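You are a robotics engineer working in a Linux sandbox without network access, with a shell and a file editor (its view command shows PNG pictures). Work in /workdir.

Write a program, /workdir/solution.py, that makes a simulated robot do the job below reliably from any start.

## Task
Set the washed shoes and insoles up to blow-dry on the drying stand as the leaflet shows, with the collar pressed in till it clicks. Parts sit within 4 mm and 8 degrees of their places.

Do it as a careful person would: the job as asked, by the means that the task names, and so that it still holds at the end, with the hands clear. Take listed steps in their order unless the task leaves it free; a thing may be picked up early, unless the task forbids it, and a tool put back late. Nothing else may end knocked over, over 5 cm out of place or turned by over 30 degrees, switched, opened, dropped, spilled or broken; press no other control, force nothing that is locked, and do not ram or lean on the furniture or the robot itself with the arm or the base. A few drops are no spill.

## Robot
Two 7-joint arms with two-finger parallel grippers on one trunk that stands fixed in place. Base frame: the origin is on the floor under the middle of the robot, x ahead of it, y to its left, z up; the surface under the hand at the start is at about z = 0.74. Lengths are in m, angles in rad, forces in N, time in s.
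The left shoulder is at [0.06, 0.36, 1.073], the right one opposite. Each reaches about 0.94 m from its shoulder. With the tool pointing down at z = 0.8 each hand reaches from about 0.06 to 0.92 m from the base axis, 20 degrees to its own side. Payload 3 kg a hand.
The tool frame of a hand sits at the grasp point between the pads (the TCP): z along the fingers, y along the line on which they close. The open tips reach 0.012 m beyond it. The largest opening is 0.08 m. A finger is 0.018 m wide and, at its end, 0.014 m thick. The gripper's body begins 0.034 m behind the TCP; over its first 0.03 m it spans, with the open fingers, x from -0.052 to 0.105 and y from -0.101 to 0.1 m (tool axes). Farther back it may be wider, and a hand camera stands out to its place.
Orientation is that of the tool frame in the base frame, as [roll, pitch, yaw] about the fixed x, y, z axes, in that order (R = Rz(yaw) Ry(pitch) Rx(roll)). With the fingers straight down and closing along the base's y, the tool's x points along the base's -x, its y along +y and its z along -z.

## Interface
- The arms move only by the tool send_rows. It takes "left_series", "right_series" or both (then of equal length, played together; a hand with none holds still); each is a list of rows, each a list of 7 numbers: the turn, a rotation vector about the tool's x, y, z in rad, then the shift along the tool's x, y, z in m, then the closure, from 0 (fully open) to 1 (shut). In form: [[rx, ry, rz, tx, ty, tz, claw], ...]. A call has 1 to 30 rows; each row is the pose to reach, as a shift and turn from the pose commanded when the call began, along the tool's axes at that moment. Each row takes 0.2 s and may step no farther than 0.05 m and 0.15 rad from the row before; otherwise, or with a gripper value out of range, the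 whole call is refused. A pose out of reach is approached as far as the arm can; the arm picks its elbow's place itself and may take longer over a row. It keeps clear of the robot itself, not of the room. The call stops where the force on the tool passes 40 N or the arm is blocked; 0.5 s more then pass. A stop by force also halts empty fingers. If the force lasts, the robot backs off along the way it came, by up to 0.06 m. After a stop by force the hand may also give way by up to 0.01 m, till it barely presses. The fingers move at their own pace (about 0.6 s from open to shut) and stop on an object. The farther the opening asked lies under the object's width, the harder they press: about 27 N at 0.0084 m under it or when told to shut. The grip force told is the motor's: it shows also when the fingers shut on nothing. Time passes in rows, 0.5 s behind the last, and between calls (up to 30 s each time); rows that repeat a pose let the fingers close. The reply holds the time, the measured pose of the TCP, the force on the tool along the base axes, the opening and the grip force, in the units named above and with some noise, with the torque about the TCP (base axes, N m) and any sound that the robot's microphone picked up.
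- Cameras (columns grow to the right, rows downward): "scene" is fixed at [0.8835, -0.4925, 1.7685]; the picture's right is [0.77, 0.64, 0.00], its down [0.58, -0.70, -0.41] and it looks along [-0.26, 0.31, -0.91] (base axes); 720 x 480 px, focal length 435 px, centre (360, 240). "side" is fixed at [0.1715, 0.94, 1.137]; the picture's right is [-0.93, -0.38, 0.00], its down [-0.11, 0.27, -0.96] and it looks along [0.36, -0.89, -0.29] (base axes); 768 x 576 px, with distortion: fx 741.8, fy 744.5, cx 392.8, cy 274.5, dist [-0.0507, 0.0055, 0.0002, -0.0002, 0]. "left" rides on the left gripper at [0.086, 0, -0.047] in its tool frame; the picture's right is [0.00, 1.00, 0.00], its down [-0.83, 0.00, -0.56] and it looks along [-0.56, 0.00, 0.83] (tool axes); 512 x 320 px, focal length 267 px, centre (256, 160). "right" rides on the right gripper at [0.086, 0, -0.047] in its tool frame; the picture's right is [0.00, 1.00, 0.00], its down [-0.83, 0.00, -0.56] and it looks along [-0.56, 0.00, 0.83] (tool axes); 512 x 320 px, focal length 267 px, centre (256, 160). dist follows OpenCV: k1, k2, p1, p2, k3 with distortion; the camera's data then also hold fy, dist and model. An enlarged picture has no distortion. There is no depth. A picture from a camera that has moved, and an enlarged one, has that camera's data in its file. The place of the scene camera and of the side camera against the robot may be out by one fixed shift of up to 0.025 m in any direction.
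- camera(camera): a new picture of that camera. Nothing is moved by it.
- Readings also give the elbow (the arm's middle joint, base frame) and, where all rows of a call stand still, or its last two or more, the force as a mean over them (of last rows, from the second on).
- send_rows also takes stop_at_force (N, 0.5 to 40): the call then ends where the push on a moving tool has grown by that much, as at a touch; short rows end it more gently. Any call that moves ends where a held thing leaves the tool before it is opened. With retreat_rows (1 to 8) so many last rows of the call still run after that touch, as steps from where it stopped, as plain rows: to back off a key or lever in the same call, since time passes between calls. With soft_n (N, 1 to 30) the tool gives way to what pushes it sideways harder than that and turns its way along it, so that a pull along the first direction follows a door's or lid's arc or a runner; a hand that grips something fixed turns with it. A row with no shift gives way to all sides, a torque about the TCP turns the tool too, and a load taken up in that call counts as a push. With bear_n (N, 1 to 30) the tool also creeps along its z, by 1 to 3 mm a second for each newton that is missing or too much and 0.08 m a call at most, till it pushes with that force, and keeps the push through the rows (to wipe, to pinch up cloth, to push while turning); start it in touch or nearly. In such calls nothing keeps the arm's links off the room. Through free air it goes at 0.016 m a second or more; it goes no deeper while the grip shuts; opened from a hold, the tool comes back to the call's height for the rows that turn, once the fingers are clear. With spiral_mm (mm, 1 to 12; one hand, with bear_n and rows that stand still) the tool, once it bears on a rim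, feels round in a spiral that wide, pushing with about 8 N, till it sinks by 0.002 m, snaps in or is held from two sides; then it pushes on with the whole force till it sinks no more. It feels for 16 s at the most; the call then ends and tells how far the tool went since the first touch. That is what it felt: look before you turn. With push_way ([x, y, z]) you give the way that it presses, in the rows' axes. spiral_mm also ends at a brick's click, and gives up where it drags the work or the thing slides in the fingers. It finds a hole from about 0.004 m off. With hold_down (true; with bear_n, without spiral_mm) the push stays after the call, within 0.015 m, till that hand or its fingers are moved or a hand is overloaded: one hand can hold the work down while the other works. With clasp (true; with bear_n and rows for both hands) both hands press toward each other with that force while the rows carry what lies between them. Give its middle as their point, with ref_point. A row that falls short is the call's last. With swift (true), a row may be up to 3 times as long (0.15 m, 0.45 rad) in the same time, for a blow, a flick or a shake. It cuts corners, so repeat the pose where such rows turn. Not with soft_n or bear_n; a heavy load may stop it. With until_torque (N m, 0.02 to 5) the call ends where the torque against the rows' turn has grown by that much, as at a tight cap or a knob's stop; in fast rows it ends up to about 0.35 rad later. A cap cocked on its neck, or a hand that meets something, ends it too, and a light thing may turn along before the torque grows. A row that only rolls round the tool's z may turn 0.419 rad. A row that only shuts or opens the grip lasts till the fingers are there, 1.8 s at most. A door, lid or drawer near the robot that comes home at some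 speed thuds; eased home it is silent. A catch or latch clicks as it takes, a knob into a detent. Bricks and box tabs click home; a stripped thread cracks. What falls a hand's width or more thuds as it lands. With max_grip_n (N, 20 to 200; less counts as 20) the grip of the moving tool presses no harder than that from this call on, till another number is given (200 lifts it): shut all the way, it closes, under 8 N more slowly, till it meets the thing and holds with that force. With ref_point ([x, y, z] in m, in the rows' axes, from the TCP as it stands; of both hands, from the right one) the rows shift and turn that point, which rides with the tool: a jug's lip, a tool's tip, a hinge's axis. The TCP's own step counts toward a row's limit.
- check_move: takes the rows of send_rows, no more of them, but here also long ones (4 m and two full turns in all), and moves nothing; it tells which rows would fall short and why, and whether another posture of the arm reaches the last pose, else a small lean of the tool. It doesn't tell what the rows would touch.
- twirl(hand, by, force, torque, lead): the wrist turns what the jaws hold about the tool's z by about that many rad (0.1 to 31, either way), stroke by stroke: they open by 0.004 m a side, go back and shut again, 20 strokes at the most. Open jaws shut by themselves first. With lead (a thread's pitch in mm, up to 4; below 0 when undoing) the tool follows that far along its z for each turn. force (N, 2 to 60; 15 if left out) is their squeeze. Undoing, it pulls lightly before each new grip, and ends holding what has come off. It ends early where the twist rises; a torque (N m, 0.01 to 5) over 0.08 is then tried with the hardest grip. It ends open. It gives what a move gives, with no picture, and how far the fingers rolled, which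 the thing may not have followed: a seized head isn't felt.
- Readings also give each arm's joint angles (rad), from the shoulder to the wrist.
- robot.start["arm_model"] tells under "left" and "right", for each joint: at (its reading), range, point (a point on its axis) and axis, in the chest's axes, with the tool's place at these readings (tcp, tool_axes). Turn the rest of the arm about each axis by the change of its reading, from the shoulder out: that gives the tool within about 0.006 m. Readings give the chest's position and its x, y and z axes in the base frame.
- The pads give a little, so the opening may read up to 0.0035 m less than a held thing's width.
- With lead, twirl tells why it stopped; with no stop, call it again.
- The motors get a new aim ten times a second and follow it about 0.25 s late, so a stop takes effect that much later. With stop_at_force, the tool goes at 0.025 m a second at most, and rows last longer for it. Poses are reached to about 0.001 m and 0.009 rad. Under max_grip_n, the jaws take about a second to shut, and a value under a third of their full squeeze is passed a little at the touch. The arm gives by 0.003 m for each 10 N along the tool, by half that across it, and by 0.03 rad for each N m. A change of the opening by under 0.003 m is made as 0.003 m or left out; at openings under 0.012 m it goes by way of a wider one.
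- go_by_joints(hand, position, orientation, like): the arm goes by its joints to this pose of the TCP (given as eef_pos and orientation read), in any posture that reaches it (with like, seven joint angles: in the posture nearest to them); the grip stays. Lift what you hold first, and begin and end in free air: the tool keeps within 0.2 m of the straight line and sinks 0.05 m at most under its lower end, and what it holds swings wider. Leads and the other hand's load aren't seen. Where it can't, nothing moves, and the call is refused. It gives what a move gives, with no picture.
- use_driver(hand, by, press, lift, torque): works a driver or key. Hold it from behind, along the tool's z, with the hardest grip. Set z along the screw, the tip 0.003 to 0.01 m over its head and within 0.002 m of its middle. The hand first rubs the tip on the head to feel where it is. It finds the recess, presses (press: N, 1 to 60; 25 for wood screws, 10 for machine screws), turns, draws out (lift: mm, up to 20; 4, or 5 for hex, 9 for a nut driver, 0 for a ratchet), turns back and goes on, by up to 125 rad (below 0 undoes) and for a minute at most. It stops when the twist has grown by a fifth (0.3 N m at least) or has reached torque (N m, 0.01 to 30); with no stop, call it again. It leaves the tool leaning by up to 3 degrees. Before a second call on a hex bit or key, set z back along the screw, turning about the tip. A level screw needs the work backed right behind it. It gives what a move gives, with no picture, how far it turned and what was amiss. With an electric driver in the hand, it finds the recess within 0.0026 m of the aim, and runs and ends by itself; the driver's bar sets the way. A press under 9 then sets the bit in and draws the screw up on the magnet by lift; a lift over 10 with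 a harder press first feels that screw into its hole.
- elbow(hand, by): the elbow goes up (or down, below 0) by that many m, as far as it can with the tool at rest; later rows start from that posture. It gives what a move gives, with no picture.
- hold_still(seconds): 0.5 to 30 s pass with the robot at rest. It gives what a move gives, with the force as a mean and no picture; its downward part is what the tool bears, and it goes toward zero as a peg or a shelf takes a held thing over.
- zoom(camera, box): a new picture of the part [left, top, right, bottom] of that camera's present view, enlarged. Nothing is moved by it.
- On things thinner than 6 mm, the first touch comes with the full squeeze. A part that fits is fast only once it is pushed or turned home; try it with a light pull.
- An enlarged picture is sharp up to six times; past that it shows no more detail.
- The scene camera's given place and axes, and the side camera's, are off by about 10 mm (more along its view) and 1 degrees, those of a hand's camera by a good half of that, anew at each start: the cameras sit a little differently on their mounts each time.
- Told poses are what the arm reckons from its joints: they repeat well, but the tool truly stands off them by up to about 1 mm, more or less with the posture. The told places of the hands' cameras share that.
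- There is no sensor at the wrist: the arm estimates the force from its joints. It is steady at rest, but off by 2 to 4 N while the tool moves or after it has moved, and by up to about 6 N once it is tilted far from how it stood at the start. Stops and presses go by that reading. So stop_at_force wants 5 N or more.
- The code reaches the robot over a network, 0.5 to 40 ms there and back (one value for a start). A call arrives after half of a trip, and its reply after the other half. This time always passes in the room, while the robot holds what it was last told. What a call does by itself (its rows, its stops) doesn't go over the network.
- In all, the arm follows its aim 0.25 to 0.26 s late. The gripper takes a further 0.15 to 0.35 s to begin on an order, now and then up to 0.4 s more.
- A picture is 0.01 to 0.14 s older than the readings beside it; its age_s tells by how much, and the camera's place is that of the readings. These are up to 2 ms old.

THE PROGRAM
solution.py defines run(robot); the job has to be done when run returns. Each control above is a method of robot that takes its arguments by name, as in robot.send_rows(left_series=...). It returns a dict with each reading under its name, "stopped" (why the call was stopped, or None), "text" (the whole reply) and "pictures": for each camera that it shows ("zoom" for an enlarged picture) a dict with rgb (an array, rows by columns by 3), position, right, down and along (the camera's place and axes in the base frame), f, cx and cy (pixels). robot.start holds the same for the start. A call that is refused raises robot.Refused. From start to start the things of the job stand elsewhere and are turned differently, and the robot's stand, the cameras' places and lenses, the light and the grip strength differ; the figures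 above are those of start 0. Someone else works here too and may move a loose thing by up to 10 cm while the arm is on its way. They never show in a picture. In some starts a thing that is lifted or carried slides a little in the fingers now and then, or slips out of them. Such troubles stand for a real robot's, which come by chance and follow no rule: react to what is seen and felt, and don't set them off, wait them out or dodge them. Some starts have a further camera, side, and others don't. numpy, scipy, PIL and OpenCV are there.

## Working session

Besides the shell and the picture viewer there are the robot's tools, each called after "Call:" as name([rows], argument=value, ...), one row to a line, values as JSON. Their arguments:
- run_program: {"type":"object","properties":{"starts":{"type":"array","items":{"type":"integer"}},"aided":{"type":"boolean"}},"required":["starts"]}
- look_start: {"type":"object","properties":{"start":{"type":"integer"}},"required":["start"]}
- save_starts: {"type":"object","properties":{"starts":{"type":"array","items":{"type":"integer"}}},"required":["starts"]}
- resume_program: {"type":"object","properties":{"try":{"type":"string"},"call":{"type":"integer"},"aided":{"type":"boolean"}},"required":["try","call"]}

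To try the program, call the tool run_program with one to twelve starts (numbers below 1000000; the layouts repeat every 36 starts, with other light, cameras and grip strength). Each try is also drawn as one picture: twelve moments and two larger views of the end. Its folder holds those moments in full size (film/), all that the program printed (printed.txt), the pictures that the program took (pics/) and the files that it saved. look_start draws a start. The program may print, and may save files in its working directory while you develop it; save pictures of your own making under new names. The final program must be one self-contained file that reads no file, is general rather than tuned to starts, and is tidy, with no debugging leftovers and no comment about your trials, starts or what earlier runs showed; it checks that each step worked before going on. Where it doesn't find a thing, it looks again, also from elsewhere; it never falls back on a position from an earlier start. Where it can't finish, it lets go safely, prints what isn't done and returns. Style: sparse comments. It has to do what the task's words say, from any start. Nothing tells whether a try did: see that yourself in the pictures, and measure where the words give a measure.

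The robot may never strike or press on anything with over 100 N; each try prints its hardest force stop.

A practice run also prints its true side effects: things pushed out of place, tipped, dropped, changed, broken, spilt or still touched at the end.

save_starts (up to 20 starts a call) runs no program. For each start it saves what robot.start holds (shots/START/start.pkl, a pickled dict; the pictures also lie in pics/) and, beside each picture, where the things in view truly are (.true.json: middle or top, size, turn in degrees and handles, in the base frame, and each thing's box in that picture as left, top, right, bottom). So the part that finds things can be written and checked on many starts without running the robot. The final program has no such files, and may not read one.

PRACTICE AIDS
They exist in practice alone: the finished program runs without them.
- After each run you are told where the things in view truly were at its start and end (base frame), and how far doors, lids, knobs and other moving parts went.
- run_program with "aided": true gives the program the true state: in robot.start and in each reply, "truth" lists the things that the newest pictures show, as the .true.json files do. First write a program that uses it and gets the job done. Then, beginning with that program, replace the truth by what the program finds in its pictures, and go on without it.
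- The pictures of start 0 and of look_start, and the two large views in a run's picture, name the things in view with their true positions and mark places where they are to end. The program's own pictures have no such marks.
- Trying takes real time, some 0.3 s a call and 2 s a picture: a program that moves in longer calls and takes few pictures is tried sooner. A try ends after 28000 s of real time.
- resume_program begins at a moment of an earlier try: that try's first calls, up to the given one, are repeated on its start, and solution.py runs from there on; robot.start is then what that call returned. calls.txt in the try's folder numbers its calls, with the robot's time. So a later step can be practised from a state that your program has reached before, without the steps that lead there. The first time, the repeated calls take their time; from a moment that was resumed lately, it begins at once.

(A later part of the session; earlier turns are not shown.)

```bash
cd /workdir; ls; ls runs | tail -20; wc -l src/*; cat tools/sum.sh; cat tools/show.sh; cat build.sh
```

```text
bak
base.py
build.sh
exp1.py
pics
py
runs
shots
solution.py
src
start0
tmp
tools
065_start30
065_start66
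066_start30
066_start66
067_start210
067_start213
067_start216
067_start217
067_start218
067_start219
067_start220
067_start221
067_start222
067_start223
067_start224
067_start225
068_start210
068_start213
068_start223
068_start225
   302 src/a_geometry.py
   199 src/b_arm.py
   173 src/c_vision.py
   171 src/d_things.py
   228 src/e_find.py
   339 src/f_plan.py
   882 src/g_job.py
   163 src/z_dev.py
  2457 total
#!/bin/bash
# short summary of runs
for d in /workdir/runs/$1*; do echo "== $(basename $d) $(tail -1 $d/printed.txt)"; grep -E "MISHAP|LOOK|REFUSED|Error|Stuck|thud|ADOPT|DRAG|ASIDE|40 N|EASE|plan .* ([3-9][0-9]\.|inf)" $d/log.txt | cut -c1-${2:-130} | head -${3:-12}; done
#!/bin/bash
awk -F'[][ ]' -v a=$2 -v b=$3 '$2>=a && $2<=b' /workdir/runs/$1/log.txt | grep -vE "base shown|fit stand|regrip${5:-|unwind}" | cut -c1-${4:-175}; echo
#!/bin/bash
cd /workdir
if [ "$1" = final ]; then cat src/[a-y]_*.py | grep -vE "^ +log\(" > solution.py; else cat src/[a-z]_*.py > solution.py; [ -n "$1" ] && echo "FUMBLE += '$1'.split(',')" >> solution.py; fi
python3 -c "import solution"
```

```bash
cd /workdir; cat src/g_job.py
```

```text
# ---------------------------------------------------------------- knowing where things are

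NEAR = (14, 25)
ROUGHLY = (7, 14)
LEANS = np.array([shift(z=5) @ turn(x=lean) @ shift(z=-5) for lean in (-5, 0, 5)])
FINGERTIPS = np.array([spin @ turn(y=tilt) @ shift(-10 * (tilt > 0), 0, 12) @ DOWN @ turn(z=flip)
                       for spin in SPINS[::2] for tilt in (0, 25, 45) for flip in (0, 90, 180, 270)])
NUDGES = np.array([(0, 0), (0, 5), (0, -5), (5, 0), (-5, 0), (7, 7), (7, -7), (-7, 7), (-7, -7)])


class Scene:
    """The arms, the things on the table and the ways to keep track of them.

    built_in holds the seats of the parts that later ones cover; they are known by the stand's place.
    lost holds the things that were last forgotten, as a hint where to look for them.
    """

    def __init__(self, robot):
        self.sounds = []
        self.arms = {side: Arm(robot, side, self.sounds) for side in SIDES}
        self.table, self.things, self.built_in = Table(), [], {}
        self.setbacks, self.aim, self.lost = [], None, []
        for side, arm in self.arms.items():
            arm.partner = self.arms[other_side(side)]

    def all(self, kind):
        return [thing for thing in self.things if thing.kind is kind]

    def others(self, *things):
        return [other for other in self.things if other not in things]

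    def held(self):
        return [arm.held for arm in self.arms.values() if arm.held]

    def missing(self):
        return [kind for kind in KINDS if len(self.all(kind)) < kind.count]

    def forget(self, thing):
        self.things.remove(thing)
        self.lost = [thing, *self.lost[:3]]

    def headroom(self):
        """The height up to which there may be things that aren't known."""
        return max(({LEAFLET: 265, DRYER: 190}.get(kind, 80) for kind in self.missing()), default=0)

    def room(self, *without):
        return Room(self.others(*without), self.table, self.headroom(), self.setbacks)

    def present(self, *without):
        """The room with the arms where they are now."""
        hands = {side: (arm.T, arm.gap) for side, arm in self.arms.items()}
        return Room(self.others(*without), self.table, self.headroom(), self.setbacks, hands)

    @property
    def stand(self):
        return self.all(STAND)[0]

    def sitter(self, seat, leeway):
        """The thing that rests within the leeway (mm, degrees) of the seat, if any."""
        home = self.stand.T @ seat.local @ seat.sag
        for thing in self.others(*self.held()):
            if thing.kind is seat.kind and np.less(seat.kind.misfit(thing.T, home), leeway).all():
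                return thing

    def go(self, arm, T):
        """Takes the hand to T in stretches, shorter ones near the wall, and sets the elbow right between them."""
        room = self.present(arm.held)
        poses = room.route(arm, T)
        while True:
            elbows = posture(arm.side, np.array([arm.T, *poses[:10]]))[2]
            stretch = int(np.clip((elbows[:, 1].min() - self.table.right - 110) / 18, 3, 10))
            if abs(arm.joints[2]) > 0.035 * stretch and room.gap(arm.side, arm.T, arm.gap, arm.load) > 16:
                arm.unwind()
            if not poses:
                return
            stretch = 3 if abs(arm.joints[2]) > 0.5 else stretch
            arm.follow(poses[:stretch])
            poses = poses[stretch:]

    def go_look(self, arm, T):
        """Takes an empty hand as far towards a viewpoint as it gets."""
        arm.opening = WIDE
        try:
            self.go(arm, T)
        except Slip:
            raise
        except Mishap as mishap:
            log('LOOK', mishap)
            self.setbacks.append((arm.side, T))
            self.back_off(arm)

    def back_off(self, arm):
        """Draws an empty hand gently out of whatever it is in."""
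        if not arm.held and self.present().gap(arm.side, arm.T, WIDE) < 12:
            back = arm.T @ shift(z=-50)
            arm.play(between(arm.T, back if back[2, 3] > arm.T[2, 3] else shift(z=20) @ back, 12, 6), stop_at_force=15)

    def park(self, arm):
        if apart(arm.T, PARK[arm.side])[0] > 20:
            self.go(arm, PARK[arm.side])

    def use(self, side):
        self.park(self.arms[side].partner)
        return self.arms[side]

    def views(self, side, spots, distance, headings=(None,)):
        """Pictures of those spots that the hand can get a look at."""
        arm, views = self.use(side), []
        for spot, heading in itertools.product(spots, headings):
            T = self.room().viewpoint(side, np.array(spot, float), distance, heading)[1]
            if T is not None:
                self.go_look(arm, T)
                views.append(arm.picture())
        return views

    def overview(self, side, offset=0):
        sign = 1 if side == 'left' else -1
        spots = [(x + offset, sign * (y + offset), 0) for x, y in ((470, 130), (820, 130), (820, 400), (470, 400))]
        return self.views(side, spots, 430)

    def glances(self, spot, distance=300):
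        """Pictures of the spot from three sides, by the empty hand that gets there best."""
        options = []
        for side in SIDES:
            cost, T = self.room().viewpoint(side, spot, distance)
            if T is not None and not self.arms[side].held:
                options.append((cost + length(T[:3, 3] - self.arms[side].T[:3, 3]) / 300, side, heading_of(T @ DOWN)))
        if not options:
            return []
        _, side, yaw = min(options)
        return self.views(side, [spot], distance, yaw + np.array([-65, 0, 65]))

    def survey(self):
        """Measures the table, finds the things and sets the hands' cameras right."""
        views, arms = [], list(self.arms.values())
        for arm in arms:
            own = self.overview(arm.side)
            arm.white = white_of(own)
            locate_fingers(arm, own)
            if arm.side == 'left':
                self.table.measure(own)
            views += own
        self.find(views, (LEAFLET, STAND))
        if self.all(STAND):
            calibrate(arms, [self.stand], views, (8, 6, 4, 3, 2))
        self.find(views)
        self.seek(views, False)
        for side, headings in (('right', (-50, 20, 90)), ('left', (-90, -20, 50))):
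            views += self.views(side, [self.stand.middle], 330, headings)
        calibrate(arms, [self.stand], views, (6, 4, 3))
        for arm in arms:
            locate_fingers(arm, views)
        calibrate(arms, self.things, views, (6, 4, 2.5, 1.5, 1.5))
        for spout in self.all(SPOUT):
            clues = Clues(views, self.others(spout), self.table)
            own, reverse = (clues.refine(Thing(SPOUT, T))[0] for T in (spout.T, spout.T @ SPOUT.reversals[0]))
            log('ends', round(own, 2), round(reverse, 2))
            if reverse > own - 0.18:
                self.inspect(spout)
        self.seek(views, False)

    def sightings(self, clues, kind, fallen):
        """The best guesses at one more thing of the kind, with their scores."""
        found = [clues.search(kind)] if fallen or kind is not INSOLE else []
        for rack in self.all(RACK) if kind is INSOLE else ():
            found += clues.racked(rack, [y for y in (-20, 20) if all(
                length(apply(rack.T, (0, y, 41)) - insole.middle) > 15 for insole in self.all(INSOLE))])
        if kind is DRYER:
            found.append(clues.search(kind, rests=[IN_HOLDER.local @ IN_HOLDER.sag]))
            found += [clues.choose(kind, holder.T @ IN_HOLDER.local @ SPINS) for holder in self.all(HOLDER)]
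        if kind is HOLDER:
            found += [clues.choose(kind, shift(*dryer.T[:2, 3]) @ SPINS) for dryer in self.all(DRYER)]
        found += [clues.refine(Thing(kind, t.T), t.spread is LOOSE) for t in self.lost if t.kind is kind]
        if fallen and kind.candidates:
            if self.all(STAND):
                seats = np.array([self.stand.T @ seat.local @ seat.sag for seat in SEATS if seat.kind is kind])
                found += [clues.refine(Thing(kind, T @ alike)) for T in seats for alike in kind.alike]
            score, thing = clues.search(kind, True)
            found.append((score - 0.15, thing))
        return found

    def find(self, views, kinds=KINDS, fallen=False):
        """Adds the missing things that the views show, and tries again if the new ones may have hidden others."""
        clues, count = Clues(views, self.others(*self.held()), self.table), len(self.things)
        for kind in kinds:
            misses = 0
            while kind in self.missing() and misses < 2:
                score, thing = max(self.sightings(clues, kind, fallen), key=first, default=(0, None))
                log('find', kind.name, round(score, 2), thing and six(thing.T))
                if score < kind.needs:
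                    misses += 1
                else:
                    self.things.append(thing)
                    clues.add(thing)
        if len(self.things) > count and set(kinds) & set(self.missing()):
            self.find(views, kinds, fallen)

    def seek(self, views, fallen=True):
        """Looks over the whole table, and again from other places, as long as something is missing."""
        for offset in (-40, 50, 0):
            if not self.missing():
                return
            for side in SIDES:
                if not self.arms[side].held:
                    views = views[-10:] + self.overview(side, offset)
            self.find(views, fallen=fallen or not offset)
        if self.missing():
            raise Stuck(f'the {self.missing()[0].name} cannot be found')

    def track(self, thing, views, spread=None):
        """Fits the thing anew, with whatever is seated on it, and returns the share of its outline that is found."""
        riders = {self.sitter(seat, NEAR) for seat in SEATS} - {None} if thing.kind is STAND else ()
        before, level, others = thing.T, thing.level, self.others(thing)
        if spread is None:
            spread = SLIDING if thing.spread is LOOSE and len(views) < 2 else thing.spread
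        starts = [before, *level @ LEANS] if thing.on_edge else before @ thing.kind.alike
        found = best_fit(thing, views, others, starts, spread)
        if found < 0.88 and spread[1] and not thing.on_edge:
            starts = [shift(*level[:2, :2] @ nudge) @ thing.T for nudge in NUDGES]
            found = best_fit(thing, views, others, starts, spread, enough=0.88)
        tell_ends(thing, views, others)
        for rider in riders:
            rider.T = thing.T @ inv(before) @ rider.T
        return found

    def update(self, views):
        """Corrects the things that the views show well and forgets those that are gone.

        Only its handle tells how the dryer is turned.
        """
        def shows(view, thing):
            points = apply(inv(thing.T), view.outline(thing, self.others(thing))[0])
            return (length(view.T[:3, 3] - thing.middle) < 520
                    and view.project(apply(thing.T, thing.kind.marks[0]))[1].mean() > 0.6
                    and len(points[points[:, 0] > 70] if thing.kind is DRYER else points) > 25)

        for thing in self.others(*self.held(), *self.all(LEAFLET), *self.built_in):
            good = [view for view in views if shows(view, thing)]
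            if len(good) > 1 and self.track(thing, good) < 0.42:
                self.forget(thing)

    def inspect(self, thing):
        """Finds the thing anew in close pictures."""
        views = self.glances(thing.middle, 150 + thing.mesh.radius)
        self.forget(thing)
        self.find(views, [thing.kind], True)

    def review(self, spot):
        """Takes a fresh look around the spot and finds whatever is no longer where it was."""
        if not self.missing():
            self.built_in = {thing: seat for thing, seat in self.built_in.items() if self.sitter(COVERS[seat], NEAR)}
        views = self.glances(spot)
        self.update(views)
        if self.missing():
            known = list(self.things)
            self.find(views, fallen=True)
            self.seek(views)
            for thing in self.others(*known):
                self.inspect(thing)
            for thing, seat in self.built_in.items() if self.all(STAND) else ():
                thing.T = self.stand.T @ seat.local


# ---------------------------------------------------------------- the job

def slides(tool, grip, drops, tilts, sides):
    """Poses to which a held thing may have slid and turned between the pads, the likeliest first."""
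    down = -tool[2, :3] * (1, 0, 1)
    aside = np.cross(down, (0, 1, 0))
    tries = itertools.product((0, 7, 14, 21, -7, 29)[:drops], (0, -9, 9, -18, 18, -28, 28, -38, 38)[:tilts],
                              (0, -9, 9)[:sides])
    return [tool @ shift(*(drop * down + x * aside)) @ turn(y=tilt) @ inv(grip)
            for drop, tilt, x in sorted(tries, key=np.linalg.norm)]


class Placing:
    """One attempt to carry the held thing to where and to leave it there.

    short is how far that pose lies above the seat, depth how far the thing is then sunk in, and slack how far from
    that pose it counts as arrived.
    watched tells whether the other hand has a view from the side; it is None until that hand is called.
    """

    def __init__(self, job, arm, stop, where):
        self.job, self.arm, self.thing, self.seat, self.base = job, arm, arm.held, stop.seat, stop.base
        self.local, self.watched = inv(self.frame) @ where, None
        self.short = max(self.local[2, 3] - stop.seat.local[2, 3], 0) if stop.seat else 0
        self.depth = stop.seat.depth - self.short if stop.seat else 0
        self.way = where[:3, 2] if self.depth else UP
        self.slack = 4 if self.thing.kind is COLLAR else 6 if self.depth else 9

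    @property
    def frame(self):
        return self.base.T if self.base else np.eye(4)

    def above(self, height):
        return shift(*(height * self.way)) @ self.frame @ self.local @ self.arm.grip

    @property
    def left(self):
        return dot(self.arm.T[:3, 3] - self.above(0)[:3, 3], self.way)

    @property
    def on_rim(self):
        return self.left > self.depth - 4 > 0

    def check_room(self):
        arm, T = self.arm, self.above(0)
        if self.job.room(self.thing).gap(arm.side, T, arm.gap) < -2 or np.isinf(strain(arm.side, T)):
            raise Mishap(f'the {self.thing.kind.name} has turned too far in the fingers')

    def check_base(self):
        """Corrects the base's place as far as the hand's camera shows it."""
        base = self.base
        if base:
            view = self.arm.picture()
            shown = len(view.outline(base, self.job.others(base))[0])
            if shown > 80 and self.job.track(base, [view], (2, 2, 0, 0, 0, 0.006)) < 0.45:
                raise Mishap(f'the {base.kind.name} is not where it was', base)

    def side_view(self):
        """The other hand's picture. An insole is free along its slot, so the slot is measured in it as well."""
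        view = self.arm.partner.picture(self.thing, 35)
< truncated lines 326-587 >
...ip there."""
        thing, others = arm.held, self.others(arm.held)
        found = best_fit(thing, [view], others, starts, spread, arm.T, 0.9)
        if thing.kind is DRYER and found < 0.9:
            found = best_fit(thing, [view], others, thing.T @ DRYER.alike, spread, arm.T)
        grip, thing.T = inv(thing.T) @ arm.T, arm.T @ inv(arm.grip)
        return found, grip

    def check_grip(self, arm):
        """Measures how the held thing sits in the fingers and returns the share of its outline that is found.

        After the first time only a clear slide counts.
        """
        thing = arm.held
        if thing.kind is DRYER and arm.grasp.close:
            arm.unsure = True
            return 1
        view, edge_on = arm.picture(thing), thing.kind is INSOLE and arm.grasp.width < 6
        if arm.seen is None or edge_on:
            spread = (0, 1, 0, 0, 0, 0) if edge_on else (2, 1, 2, 0.01, 0.06, 0.01)
            found, arm.grip = self.fit_held(arm, view, [arm.T @ inv(arm.grip)], spread)
            arm.seen = arm.grip
        else:
            thing.T = arm.T @ inv(arm.seen)
            found = fit(thing, [view], self.others(thing), (1,), np.zeros(6), arm.T)
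            better, seen = self.fit_held(arm, view, slides(arm.T, arm.seen, 4, 5, 1), (2, 1, 2, 0.04, 0.06, 0.02))
            log('regrip', round(found, 2), round(better, 2), six(inv(seen) @ arm.seen))
            if better > found + 0.07 and (arm.unsure or np.greater(apart(inv(seen), inv(arm.seen)), (2, 3)).any()):
                found, arm.grip, arm.seen = better, arm.grip @ inv(arm.seen) @ seen, seen
                log('ADOPT')
            arm.unsure |= found < 0.6 or max(apart(arm.seen, arm.grasp.T)) > 7 or abs(arm.gap - arm.width) > 2
        thing.T = arm.T @ inv(arm.grip)
        return found

    def call_helper(self, arm):
        """Brings the other hand to where it sees the held thing from the side; False if that fails."""
        helper, thing, room = arm.partner, arm.held, self.present()
        rim = apply(inv(arm.grip), thing.mesh.hull[::len(thing.mesh.hull) // 40 + 1])

        def rate(T):
            eye = apply(inv(arm.T) @ T, CAMERA[:3, 3])
            hidden = hand_mesh(round(arm.gap)).hides(eye, rim).mean()
            crowded = max(110 - room.to_other_arm(helper.side, T, WIDE, bulk(helper.side, T)), 0)
            return 40 * hidden + 30 * (1 - abs(unit(eye)[1])) ** 2 + (crowded / 25) ** 2

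        T = room.viewpoint(helper.side, thing.middle - 15 * UP, 340, slopes=(20, 32, 44), rate=rate)[1]
        if T is not None:
            self.go_look(helper, T)
        return T is not None and apart(helper.T, T)[0] < 80

    def look_across(self, arm, view):
        """Measures with the other hand's camera how the held thing has slid and turned between the pads."""
        found, grip = self.fit_held(arm, view, slides(arm.T, arm.grip, 6, 9, 3), (9, 1, 9, 0, 0.2, 0))
        grip = grip @ shift(y=(inv(grip) @ arm.grip)[1, 3])
        log('across', arm.held.kind.name, round(found, 2), six(inv(grip) @ arm.grip), truth_of(arm.held))
        arm.strange = found < 0.5
        if found > 0.6 and max(apart(inv(grip), inv(arm.grip))) > 1.2:
            arm.grip = arm.seen = grip
            arm.held.T = arm.T @ inv(grip)

    def hand_over(self, giver, where, twin, grasp):
        """Brings the held thing to where the other hand can take it with that grasp, and passes it on."""
        thing, taker = giver.held, giver.partner
        self.aim = giver.side, where
        self.lift(giver)
        self.go(giver, where)
        self.check_grip(giver)
        self.aim, taker.opening = (taker.side, thing.T @ twin @ grasp.T), grasp.opening
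        self.go(taker, thing.T @ twin @ grasp.T @ shift(z=-STANDOFF))
        self.check_grip(giver)
        if giver.unsure:
            self.look_across(giver, taker.picture(thing, 35))
        self.grip(taker, thing, thing.T @ twin @ grasp.T, grasp)
        giver.held = None
        giver.open(giver.grasp.opening)
        giver.line(giver.T @ shift(z=-STANDOFF), 12)
        self.park(giver)

    def lift(self, arm):
        if arm.held.mesh.lowest(arm.held.T) < 70:
            arm.line(shift(z=35) @ arm.T, 8)

    def put(self, arm, stop, where, opening):
        if stop.seat in SEATS:
            self.tries[stop.seat] += 1
        placing = Placing(self, arm, stop, where)
        placing.carry()
        placing.release(opening)

    def carry(self, thing, source, stop, side, g):
        """Works on one carry of a plan; False if it has to be planned anew, as it does after a handover."""
        passing, taking = isinstance(source, Handover), (source, side, g)
        if passing:
            pick, meeting, twin = source.choice(side, g)
            taking = source.source, 1 - side, pick
        arm = self.use(SIDES[taking[1]])
        if not arm.held:
            where, opening = taking[0].choice(*taking[1:])
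            if not self.take(arm, thing, where, stop.holds[taking[2]], opening):
                return False
        if passing:
            self.hand_over(arm, meeting, twin, stop.holds[g])
        else:
            self.put(arm, stop, *stop.choice(side, g))
        return not passing

    def idle(self, thing):
        """Whether this is a part that is neither seated nor in the rack."""
        seated = any(self.sitter(seat, NEAR) is thing for seat in SEATS)
        return bool(thing.kind.candidates) and not (seated or thing.on_edge)

    def loose(self, thing):
        return self.idle(thing) and not (thing.kind is DRYER and thing.T[2, 2] > 0.9)

    def move_aside(self, thing):
        """Lays the thing down on a free spot some way off, as it lies if it is loose; False if there is no way."""
        kind, room = thing.kind, self.room(thing)
        levels = [shift(*-apply(T, thing.mesh.centre)[:2], -thing.mesh.lowest(T)) @ T
                  for T in ([thing.T] if self.loose(thing) else kind.rests)]
        poses = np.array([shift(*spot) @ spin @ level for spot in self.free_spots(thing, room) for spin in SPINS
                          for level in levels if length(spot - thing.middle[:2]) > 110])
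        for _ in range(5 if len(poses) else 0):
            cost, carries = self.plan(thing, Stop(kind, poses, abs(poses[:, 1, 3]) / 30))
            log('ASIDE', kind.name, thing.middle.round(), round(cost, 1), len(carries))
            if cost > 90:
                break
            if self.carry(thing, *carries[0]) and len(carries) == 1:
                return True
        return False

    def make_room(self, thing, goal):
        """Moves aside the thing, a loose part next to it or one that is in the arm's way; False if none can be."""
        cloud = apply(thing.T, thing.mesh.cloud[::5])
        gaps = {t: cdist(cloud, apply(t.T, t.mesh.cloud[::5])).min() for t in self.things if self.idle(t)}
        for other in sorted(gaps, key=gaps.get):
            if gaps[other] < 45 and self.loose(other) or self.plan(thing, goal, other)[1]:
                if self.move_aside(other):
                    return True
        return False

    def drags(self, thing):
        """The clear ways to move a thing towards open space with the shut fingers, the best first.

        Each gives the hand, its pose, the shift, and whether it bears on the top rather than pushes from behind.
        """
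        whole, room, cloud = self.room(), self.room(thing), apply(thing.T, thing.mesh.cloud)
        top = cloud[(cloud[:, 2] - 0.4 * length((cloud - thing.middle)[:, :2])).argmax()]
        points = cloud[cloud[:, 2] > cloud[:, 2].min() + 3][::3] + UP

        def promise(way):
            gaps = np.array([room.distances(points + share * way, 45) for share in (0, 0.1, 0.25, 0.5, 0.75, 1)])
            blocked = (gaps < 3).mean(1)
            reach = min(length((top + way - shoulder)[:2]) for shoulder in SHOULDER.values())
            return gaps[-1].mean() - 250 * (blocked.max() - blocked[0]) - abs(reach - 560) / 6 + RANDOM.normal()

        def clear(room, side, poses):
            return all(np.isfinite(strain(side, T)) and room.gap(side, T, 0) > 2.5 for T in poses)

        ways = np.array([far * spin[:3, 0] for spin in SPINS for far in (45, 90, 135)])
        scores = np.array([promise(way) for way in ways])
        ways = [ways[k] for k in np.argsort(-scores)[:10] if scores[k] > scores.max() - 12]
        for on_top, way in itertools.product((False, True) if top[2] > 12 else (True,), ways):
            behind = thing.middle + unit(way) * (dot(cloud - thing.middle, unit(way)).min() - 25)
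            poses = shift(*(top + 7 * UP if on_top else (*behind[:2], max(top[2] - 25, 7)))) @ FINGERTIPS
            costs = np.array([strain(side, poses) + room.doubt(side, poses) + 6 * poses[:, 2, 2] for side in SIDES])
            for hand, k in sorted(np.argwhere(np.isfinite(costs)).tolist(), key=lambda at: costs[tuple(at)]):
                down = [shift(z=z) @ poses[k] for z in (0, 15, 30, 50)]
                along = [shift(*share * way) @ down[0] for share in (0.25, 0.5, 0.75, 1)] + [shift(*way) @ down[-1]]
                if clear(whole, SIDES[hand], down) and clear(room, SIDES[hand], along):
                    yield SIDES[hand], poses[k], way, on_top

    def drag(self, thing):
        for side, T, way, on_top in itertools.islice(self.drags(thing), 1):
            arm = self.use(side)
            log('DRAG', side, thing.middle.round(), way.round(), on_top, six(T @ DOWN))
            self.aim, arm.opening = (side, T), 0
            self.go(arm, shift(z=50) @ T)
            if arm.feel(shift(z=-15 * on_top) @ T, 6) == on_top:
                T = shift(z=-2 * on_top) @ arm.T
                arm.play([T, T, *between(T, shift(*way) @ T, 5, 3)], stop_at_force=18)
                log('  dragged', (arm.T - T)[:3, 3], arm.force, arm.gap)
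                thing.T = shift(*(arm.T - T)[:2, 3]) @ thing.T
            arm.line(shift(z=50) @ arm.T)

    def bring(self, seats):
        """Takes one step towards filling one of the seats."""
        kind = seats[0].kind
        for arm in self.arms.values():
            if arm.held and arm.held.kind is not kind:
                self.give_up(arm)
        for seat, cover in COVERS.items():
            if cover.kind is kind and self.sitter(seat, ROUGHLY):
                self.built_in[self.sitter(seat, ROUGHLY)] = seat
        settled = [self.sitter(seat, ROUGHLY) for seat in SEATS if seat.kind is kind and seat not in seats]
        things = self.held() or [thing for thing in self.all(kind) if thing not in settled]
        things.sort(key=lambda thing: abs(thing.middle[1]))
        seat = max(seats, key=lambda seat: (self.stand.T @ seat.local)[0, 3])
        for thing in list(things):
            spot = apply(inv(self.stand.T), thing.middle)
            if (abs(spot[:2]) < (170, 115)).all():
                things, seat = [thing], min(seats, key=lambda seat: length(seat.local[:3, 3] - spot))
        cost, carries, thing = min([(*self.plan(thing, self.goal(seat)), thing) for thing in things], key=first)
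        log('plan', kind.name, round(cost, 1), len(carries), carries and type(carries[0][0]).__name__)
        if cost > 50 and self.sitter(seat, 1.5 * seat.leeway if carries else ROUGHLY):
            self.tries[seat] += 4
            return
        strange = self.failures > 1 and any(arm.held and arm.strange for arm in self.arms.values())
        if strange or not carries or self.failures % 5 == 4:
            for arm in self.arms.values():
                if arm.held:
                    self.give_up(arm)
            if (carries or not self.make_room(thing, self.goal(seat))) and self.loose(thing):
                self.drag(thing)
            raise Mishap(f'there is no way to bring the {kind.name} to its place', thing)
        self.carry(thing, *carries[0])

    def recover(self, mishap):
        """Backs away and takes stock."""
        thing = mishap.thing
        if self.aim and not isinstance(mishap, Slip):
            self.setbacks.append(self.aim)
        spot = (thing.middle if thing else self.aim[1][:3, 3]) * (1, 1, 0)
        for arm in self.arms.values():
            self.back_off(arm)
            arm.unsure = True
        if thing in self.others(*self.held()):
            self.forget(thing)
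        if self.missing() or not self.held() or isinstance(mishap, Jam):
            self.review(spot)

    def work(self):
        self.survey()
        trouble, shaken, checked = None, False, False
        for _ in range(120):
            try:
                if trouble or self.missing():
                    mishap, trouble, shaken = trouble or Mishap('something is missing'), None, True
                    self.recover(mishap)
                elif shaken and not self.held():
                    shaken = False
                    self.review(self.stand.middle)
                elif self.next_seats():
                    checked = False
                    self.bring(self.next_seats())
                    self.failures = 0
                elif not checked:
                    self.review(self.all(DRYER)[0].middle)
                    self.review(self.stand.middle)
                    checked = True
                else:
                    return
            except Mishap as mishap:
                log('MISHAP', mishap)
                trouble, self.failures = mishap, self.failures + 1
                if self.failures > 16:
                    raise Stuck(str(mishap)) from mishap

    def set_down(self, arm):
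        """Lowers the held thing as it is, on a free spot if there is one, and lets go."""
        thing = arm.held
        for spot in self.free_spots(thing, self.room(thing)):
            with contextlib.suppress(Mishap):
                if arm.held:
                    self.lift(arm)
                    self.go(arm, shift(*(spot - thing.middle[:2]), 60 - thing.mesh.lowest(thing.T)) @ arm.T)
                break
        for _ in range(4):
            if not arm.held or arm.feel(shift(z=-100) @ arm.T, 7):
                break
        arm.held = None
        arm.open(arm.gap + 14)
        self.back_off(arm)

    def give_up(self, arm):
        thing = arm.held
        self.set_down(arm)
        raise Mishap(f'the {thing.kind.name} had to be set down', thing)

    def finish(self):
        """Gets the hands empty and clear, and tells what isn't done."""
        for arm in sorted(self.arms.values(), key=lambda arm: arm.T[2, 3]):
            with contextlib.suppress(Mishap, arm.robot.Refused):
                if arm.held:
                    self.set_down(arm)
                self.park(arm)
        undone = [seat.kind.name for seat in SEATS if not (self.all(STAND) and self.filled(seat))]
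        print('Not in place: ' + ', '.join(undone) if undone else 'All parts are in place.')


def run(robot):
    job = Job(robot)
    try:
        job.work()
    except (Mishap, Stuck, robot.Refused) as reason:
        print(f'Cannot go on: {reason}')
    job.finish()
```

```bash
cd /workdir; sed -n 322,592p src/g_job.py
```

```text
    def side_view(self):
        """The other hand's picture. An insole is free along its slot, so the slot is measured in it as well."""
        view = self.arm.partner.picture(self.thing, 35)
        if self.thing.kind is INSOLE and self.base:
            self.job.track(self.base, [view], (2, 0, 0, 0, 0, 0))
        return view

    def measure(self):
        self.job.check_grip(self.arm)
        if self.arm.unsure and self.watched is None:
            self.watched = self.job.call_helper(self.arm)
        if self.watched:
            self.job.look_across(self.arm, self.side_view())
        self.check_room()

    def bear(self, force, **options):
        self.arm.play([self.arm.T] * 8, bear_n=force, push_way=(-self.way @ self.arm.T[:3, :3]).tolist(), **options)

    def rise(self, by):
        self.arm.line(shift(*(by * self.way)) @ self.arm.T, 8)

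    def aim(self, height):
        self.check_base()
        self.measure()
        if self.arm.feel(self.above(height), 12):
            raise Jam(f'the {self.thing.kind.name} met something on its way down')
        self.arm.settle(self.above(height))

    def lower(self):
        """Feels its way down, slowest at the rim, and gives way to the sides where it sticks; True if it arrives."""
        if not (self.on_rim and self.arm.feel(self.above(self.depth - 4), 6, 1)):
            self.arm.feel(self.above(0 if self.short > 1 else -3), 7)
        log('touch: left', round(self.left, 1))
        if self.left > 3:
            self.measure()
        before = np.inf
        while self.depth and self.slack - 1 < self.left < before - 2:
            before = self.left
            self.bear(9, soft_n=5)
            log('bear: left', round(self.left, 1), 'off', six(inv(self.above(self.left)) @ self.arm.T))
        return abs(self.left) < self.slack

    def realign(self):
        """Lines the thing up anew as the other hand sees it, but does not pull out what has entered and may cling."""
        if self.on_rim:
            self.rise(4)
        self.arm.unsure = True
        self.check_base()
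        self.measure()
        self.arm.feel(self.above(self.left), 15)
        return self.lower()

    def feel_round(self):
        """Searches for the opening in a spiral and goes on down from where it is found."""
        if not self.on_rim or self.thing.kind is INSOLE:
            return False
        self.bear(9, spiral_mm=3)
        log('spiral: left', round(self.left, 1), 'off', six(inv(self.above(self.left)) @ self.arm.T))
        self.local[:2, 3] = (inv(self.frame) @ self.thing.T)[:2, 3]
        return abs(self.left) < self.slack or not self.on_rim and self.lower()

    def sink(self):
        """An insole that went in leaning may jump when let go, so it is straightened and lowered if there is room."""
        arm, home, room = self.arm, self.frame @ self.seat.local, self.job.room(self.thing)
        lean = np.degrees(np.arcsin((inv(home) @ self.thing.T)[2, 1]))
        for rise, angle in itertools.product((0, 2, 4), np.linspace(np.copysign(5.5, lean), lean, 4)):
            T = home @ shift(z=10 + rise) @ turn(x=angle) @ shift(z=-10) @ arm.grip
            if np.isfinite(strain(arm.side, T)) and room.gap(arm.side, T, arm.gap) > 0:
                log('SINK', rise, angle)
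                arm.feel(T, 9)
                return

    def carry(self):
        arm, thing, depth = self.arm, self.thing, self.depth
        self.job.aim = arm.side, self.above(0)
        self.check_room()
        if np.less(apart(thing.T, self.frame @ self.local), NEAR).all() and self.left < 4:
            arm.settle(shift(z=2) @ arm.T)
            heights = [2]
        else:
            self.job.lift(arm)
            self.job.go(arm, self.above(depth + 35))
            heights = [depth + 12, depth + (12 if thing.kind is INSOLE else 5)]
        try:
            for height in heights:
                self.aim(height)
            if not (self.lower() or depth and (self.realign() or self.feel_round())):
                raise Jam(f'the {thing.kind.name} does not go down into its place')
        except Mishap:
            if arm.held and self.left < depth + 20:
                self.rise(depth + 20 - self.left)
            raise

    def release(self, opening):
        """Presses the thing home, lets go and looks at how it sits."""
        arm, thing, seat = self.arm, self.thing, self.seat
        if seat and seat.push > 7:
            self.bear(seat.push)
        if seat in SEATS[-2:] and not self.job.clicked:
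            self.bear(30)
        if self.short > 1 and thing.kind is INSOLE:
            self.sink()
        log('put: left', round(self.left, 1))
        arm.held = None
        thing.T = self.frame @ (seat.local @ turn(z=heading_of(self.local)) @ seat.sag if seat else self.local)
        arm.open(min(opening, arm.gap + 12))
        arm.line(arm.T @ shift(z=-STANDOFF), 12)
        self.check_base()
        self.job.watch(thing, [arm.picture(thing), self.side_view()] if self.watched else [arm.picture(thing)])


class Job(Scene):
    def __init__(self, robot):
        super().__init__(robot)
        self.tries, self.done, self.failures = dict.fromkeys(SEATS, 0), set(), 0

    @property
    def clicked(self):
        """The collar snaps as its catch takes and pops if it comes free."""
        return self.sounds[-1:] == ['snap']

    def filled(self, seat):
        """Whether the seat holds its thing. What was found right once is allowed a wider error of measurement."""
        if seat.kind is COLLAR:
            return self.clicked and bool(self.sitter(seat, ROUGHLY))
        if self.sitter(seat, seat.leeway * (1.3 if seat in self.done else 1)):
            self.done.add(seat)
            return True
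        self.done.discard(seat)
        return False

    def next_seats(self):
        """The open seats of the first unfinished step, or of a held thing's step if it has something to go on.

        After several tries a rough fit has to do.
        """
        steps = [[seat for seat in seats
                  if not (self.filled(seat) or self.tries[seat] > 3 and self.sitter(seat, ROUGHLY))] for seats in STEPS]
        for before, seats in zip([[], *STEPS], steps):
            if seats and seats[0].kind in [thing.kind for thing in self.held()]:
                if all(self.sitter(seat, ROUGHLY) for seat in before):
                    return seats
        return next(filter(None, steps), [])

    def free_spots(self, thing, room):
        """Up to four places in the middle of the table that have room for the thing."""
        spots, chosen = itertools.product(range(420, 700, 45), range(-360, 361, 45)), []
        for spot in sorted(spots, key=lambda s: abs(s[0] - 540) + abs(s[1])):
            if len(chosen) < 4 and all(length(np.subtract(spot, other)) > 120 for other in chosen):
                if room.to_things([(*spot, 15)], 200) > thing.mesh.radius + 25:
                    chosen.append(spot)
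        return chosen

    def stations(self, thing, room):
        """Places where the thing can be put down to be taken anew."""
        kind, stops = thing.kind, []
        if kind is INSOLE:
            rack = self.all(RACK)[0]
            return [Stop(kind, [rack.T @ seat.local @ twin], 0, seat, rack) for seat in IN_RACK for twin in RACK.twins
                    if room.to_things(apply(rack.T @ seat.local, [(0, 0, 35)])) > 10]
        yaws = (0,) if kind.round else range(0, 360 // len(kind.twins), 30)
        for spot, yaw, rest in itertools.product(self.free_spots(thing, room), yaws, kind.rests):
            T = turn(z=yaw) @ rest
            stops.append(Stop(kind, [shift(*(spot - apply(T, thing.mesh.centre)[:2])) @ T]))
        if kind is DRYER:
            sockets = [(self.all(HOLDER)[0], IN_HOLDER)] + [(self.stand, IN_COLLAR)] * self.clicked
            stops += [Stop(kind, [base.T @ seat.local @ shift(z=z) @ spin for z in (0, 8, 16)], (0, 1, 2), seat, base)
                      for base, seat in sockets for spin in SPINS]
        return stops

    def goal(self, seat):
        home = self.stand.T @ seat.local
        if seat.kind is not INSOLE:
            return Stop(seat.kind, [home], seat=seat, base=self.stand)
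        leans = span(21, 3)
        sunk = np.minimum(20, 2.1 / np.tan(np.radians(abs(leans) + 0.01)))
        return Stop(INSOLE, [home @ shift(z=20 - d / 2) @ turn(x=a) @ shift(z=-d / 2) for a, d in zip(leans, sunk)],
                    (leans / 5) ** 2 + 2 * (sunk < 19), seat, self.stand)

    def plan(self, thing, goal, *without):
        """The cost and the carries: direct if that is easy, else by way of a station or of the other hand."""
        kind, room, source, own = thing.kind, self.room(thing, *without), Stop(thing.kind, [thing.T]), []
        if thing.on_edge:
            leans = span(21, 3)
            poses = [thing.level @ shift(z=10) @ turn(x=lean) @ shift(z=-10) for lean in leans]
            source = Stop(kind, poses, (leans / 3) ** 2, actual=thing.T)
        for arm in self.arms.values():
            if arm.held:
                source, own = InHand(arm), [Grasp(arm.grip, arm.grasp.width, 8, 0, arm.grasp.spare)]
        best = cheapest(room, kind.holds() + own, [source, goal], np.inf)
        for enough, spare, start in ((28, False, source), (50, True, source), (50, True, Handover(kind, source))):
            if best[0] > enough:
                stops = [start, goal, *self.stations(thing, room)]
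                best = min(best, cheapest(room, kind.holds(spare) + own, stops, best[0]), key=first)
        return best

    def watch(self, thing, views):
        """Fits the thing to a close picture of one hand or of both, and raises Mishap if it isn't there."""
        spread, least = ((4 * (len(views) > 1), 2, 0, 0.08, 0, 0.02), 0.3) if thing.on_edge else (None, 0.5)
        if self.track(thing, views, spread) < least:
            raise Mishap(f'the {thing.kind.name} is not where it was', thing)

    def take(self, arm, thing, where, grasp, opening):
        """Grips the thing as if it lay at where; False if it has moved so far that a new plan is needed."""
        def frame():
            return thing.level if thing.on_edge else thing.T

        seen_as, T = inv(frame()) @ where, where @ grasp.T
        self.aim, arm.opening = (arm.side, T), opening
        self.go(arm, T @ shift(z=-STANDOFF))
        for look in range(6):
            self.watch(thing, [arm.picture(thing)])
            before, T = T, frame() @ seen_as @ grasp.T
            if np.greater(apart(T, where @ grasp.T), (8, 8)).any():
                return False
            arm.line(T @ shift(z=-45 if look else -55))
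            if look and np.less(apart(T, before), (2.5, 3)).all():
                break
        racked = thing.on_edge and self.rack_of(thing)
        self.grip(arm, thing, T, grasp)
        if racked:
            self.ease(arm, racked)
        return True

    def rack_of(self, insole):
        return next((rack for rack in self.all(RACK) if length(rack.middle - insole.middle) < 50), None)

    def ease(self, arm, rack):
        """An insole that leans outward jams in the rack, so it is set upright, which draws the rack a little nearer."""
        insole = arm.held
        lean = np.degrees(np.arcsin(insole.T[2, 1]))
        way = -np.sign(lean) * insole.level[:3, 1]
        if abs(lean) > 7 and dot(way, insole.middle - rack.middle) > 0:
            angle = min(abs(lean) - 4, 10)
            pull = shift(*3.5 * angle * way)
            upright = insole.T @ shift(z=10) @ turn(x=-np.sign(lean) * angle) @ shift(z=-10)
            for thing in [rack] + [other for other in self.others(insole) if other.on_edge and self.rack_of(other)]:
                thing.T = pull @ thing.T
            log('EASE', lean, pull[:3, 3])
            arm.line(pull @ upright @ arm.grip, 3)

    def grip(self, arm, thing, T, grasp):
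        """Goes in along the fingers to T, shuts them and checks the hold."""
        opening, upright = arm.opening, thing.T[2, 2] > 0.9999 and thing.kind is not INSOLE
        arm.settle(T @ shift(z=-45))
        stopped = arm.feel(T, 9)
        if apply(T, hand_corners(opening))[:, 2].min() < 2.5:
            stopped = stopped or arm.feel(shift(z=-4) @ T, 6)
            arm.settle(shift(z=0.7) @ arm.T if stopped else T)
        if apart(arm.T, T)[0] > 3.5:
            raise Mishap(f'the hand met something on its way to the {thing.kind.name}', thing)
        grip = grasp.T @ shift(z=(inv(T) @ arm.T)[2, 3])
        arm.open(0)
        arm.held, arm.grasp, arm.grip, arm.seen, arm.width = thing, grasp, grip, None, arm.gap
        arm.unsure, arm.strange = thing.kind is INSOLE, False
        if not arm.grips(grasp) or abs(arm.gap - grasp.width) > 6 or self.check_grip(arm) < 0.3:
            arm.held = None
            arm.open(opening)
            raise Mishap(f'the {thing.kind.name} is not well between the fingers', thing)
        if upright:
            arm.unsure |= max(apart(arm.grip, grip)) > 4
            arm.grip, thing.T = grip, arm.T @ inv(grip)

    def fit_held(self, arm, view, starts, spread):
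        """The share of the held thing's outline that is found from the best of these starts, and the grip there."""
        thing, others = arm.held, self.others(arm.held)
        found = best_fit(thing, [view], others, starts, spread, arm.T, 0.9)
        if thing.kind is DRYER and found < 0.9:
            found = best_fit(thing, [view], others, thing.T @ DRYER.alike, spread, arm.T)
        grip, thing.T = inv(thing.T) @ arm.T, arm.T @ inv(arm.grip)
```

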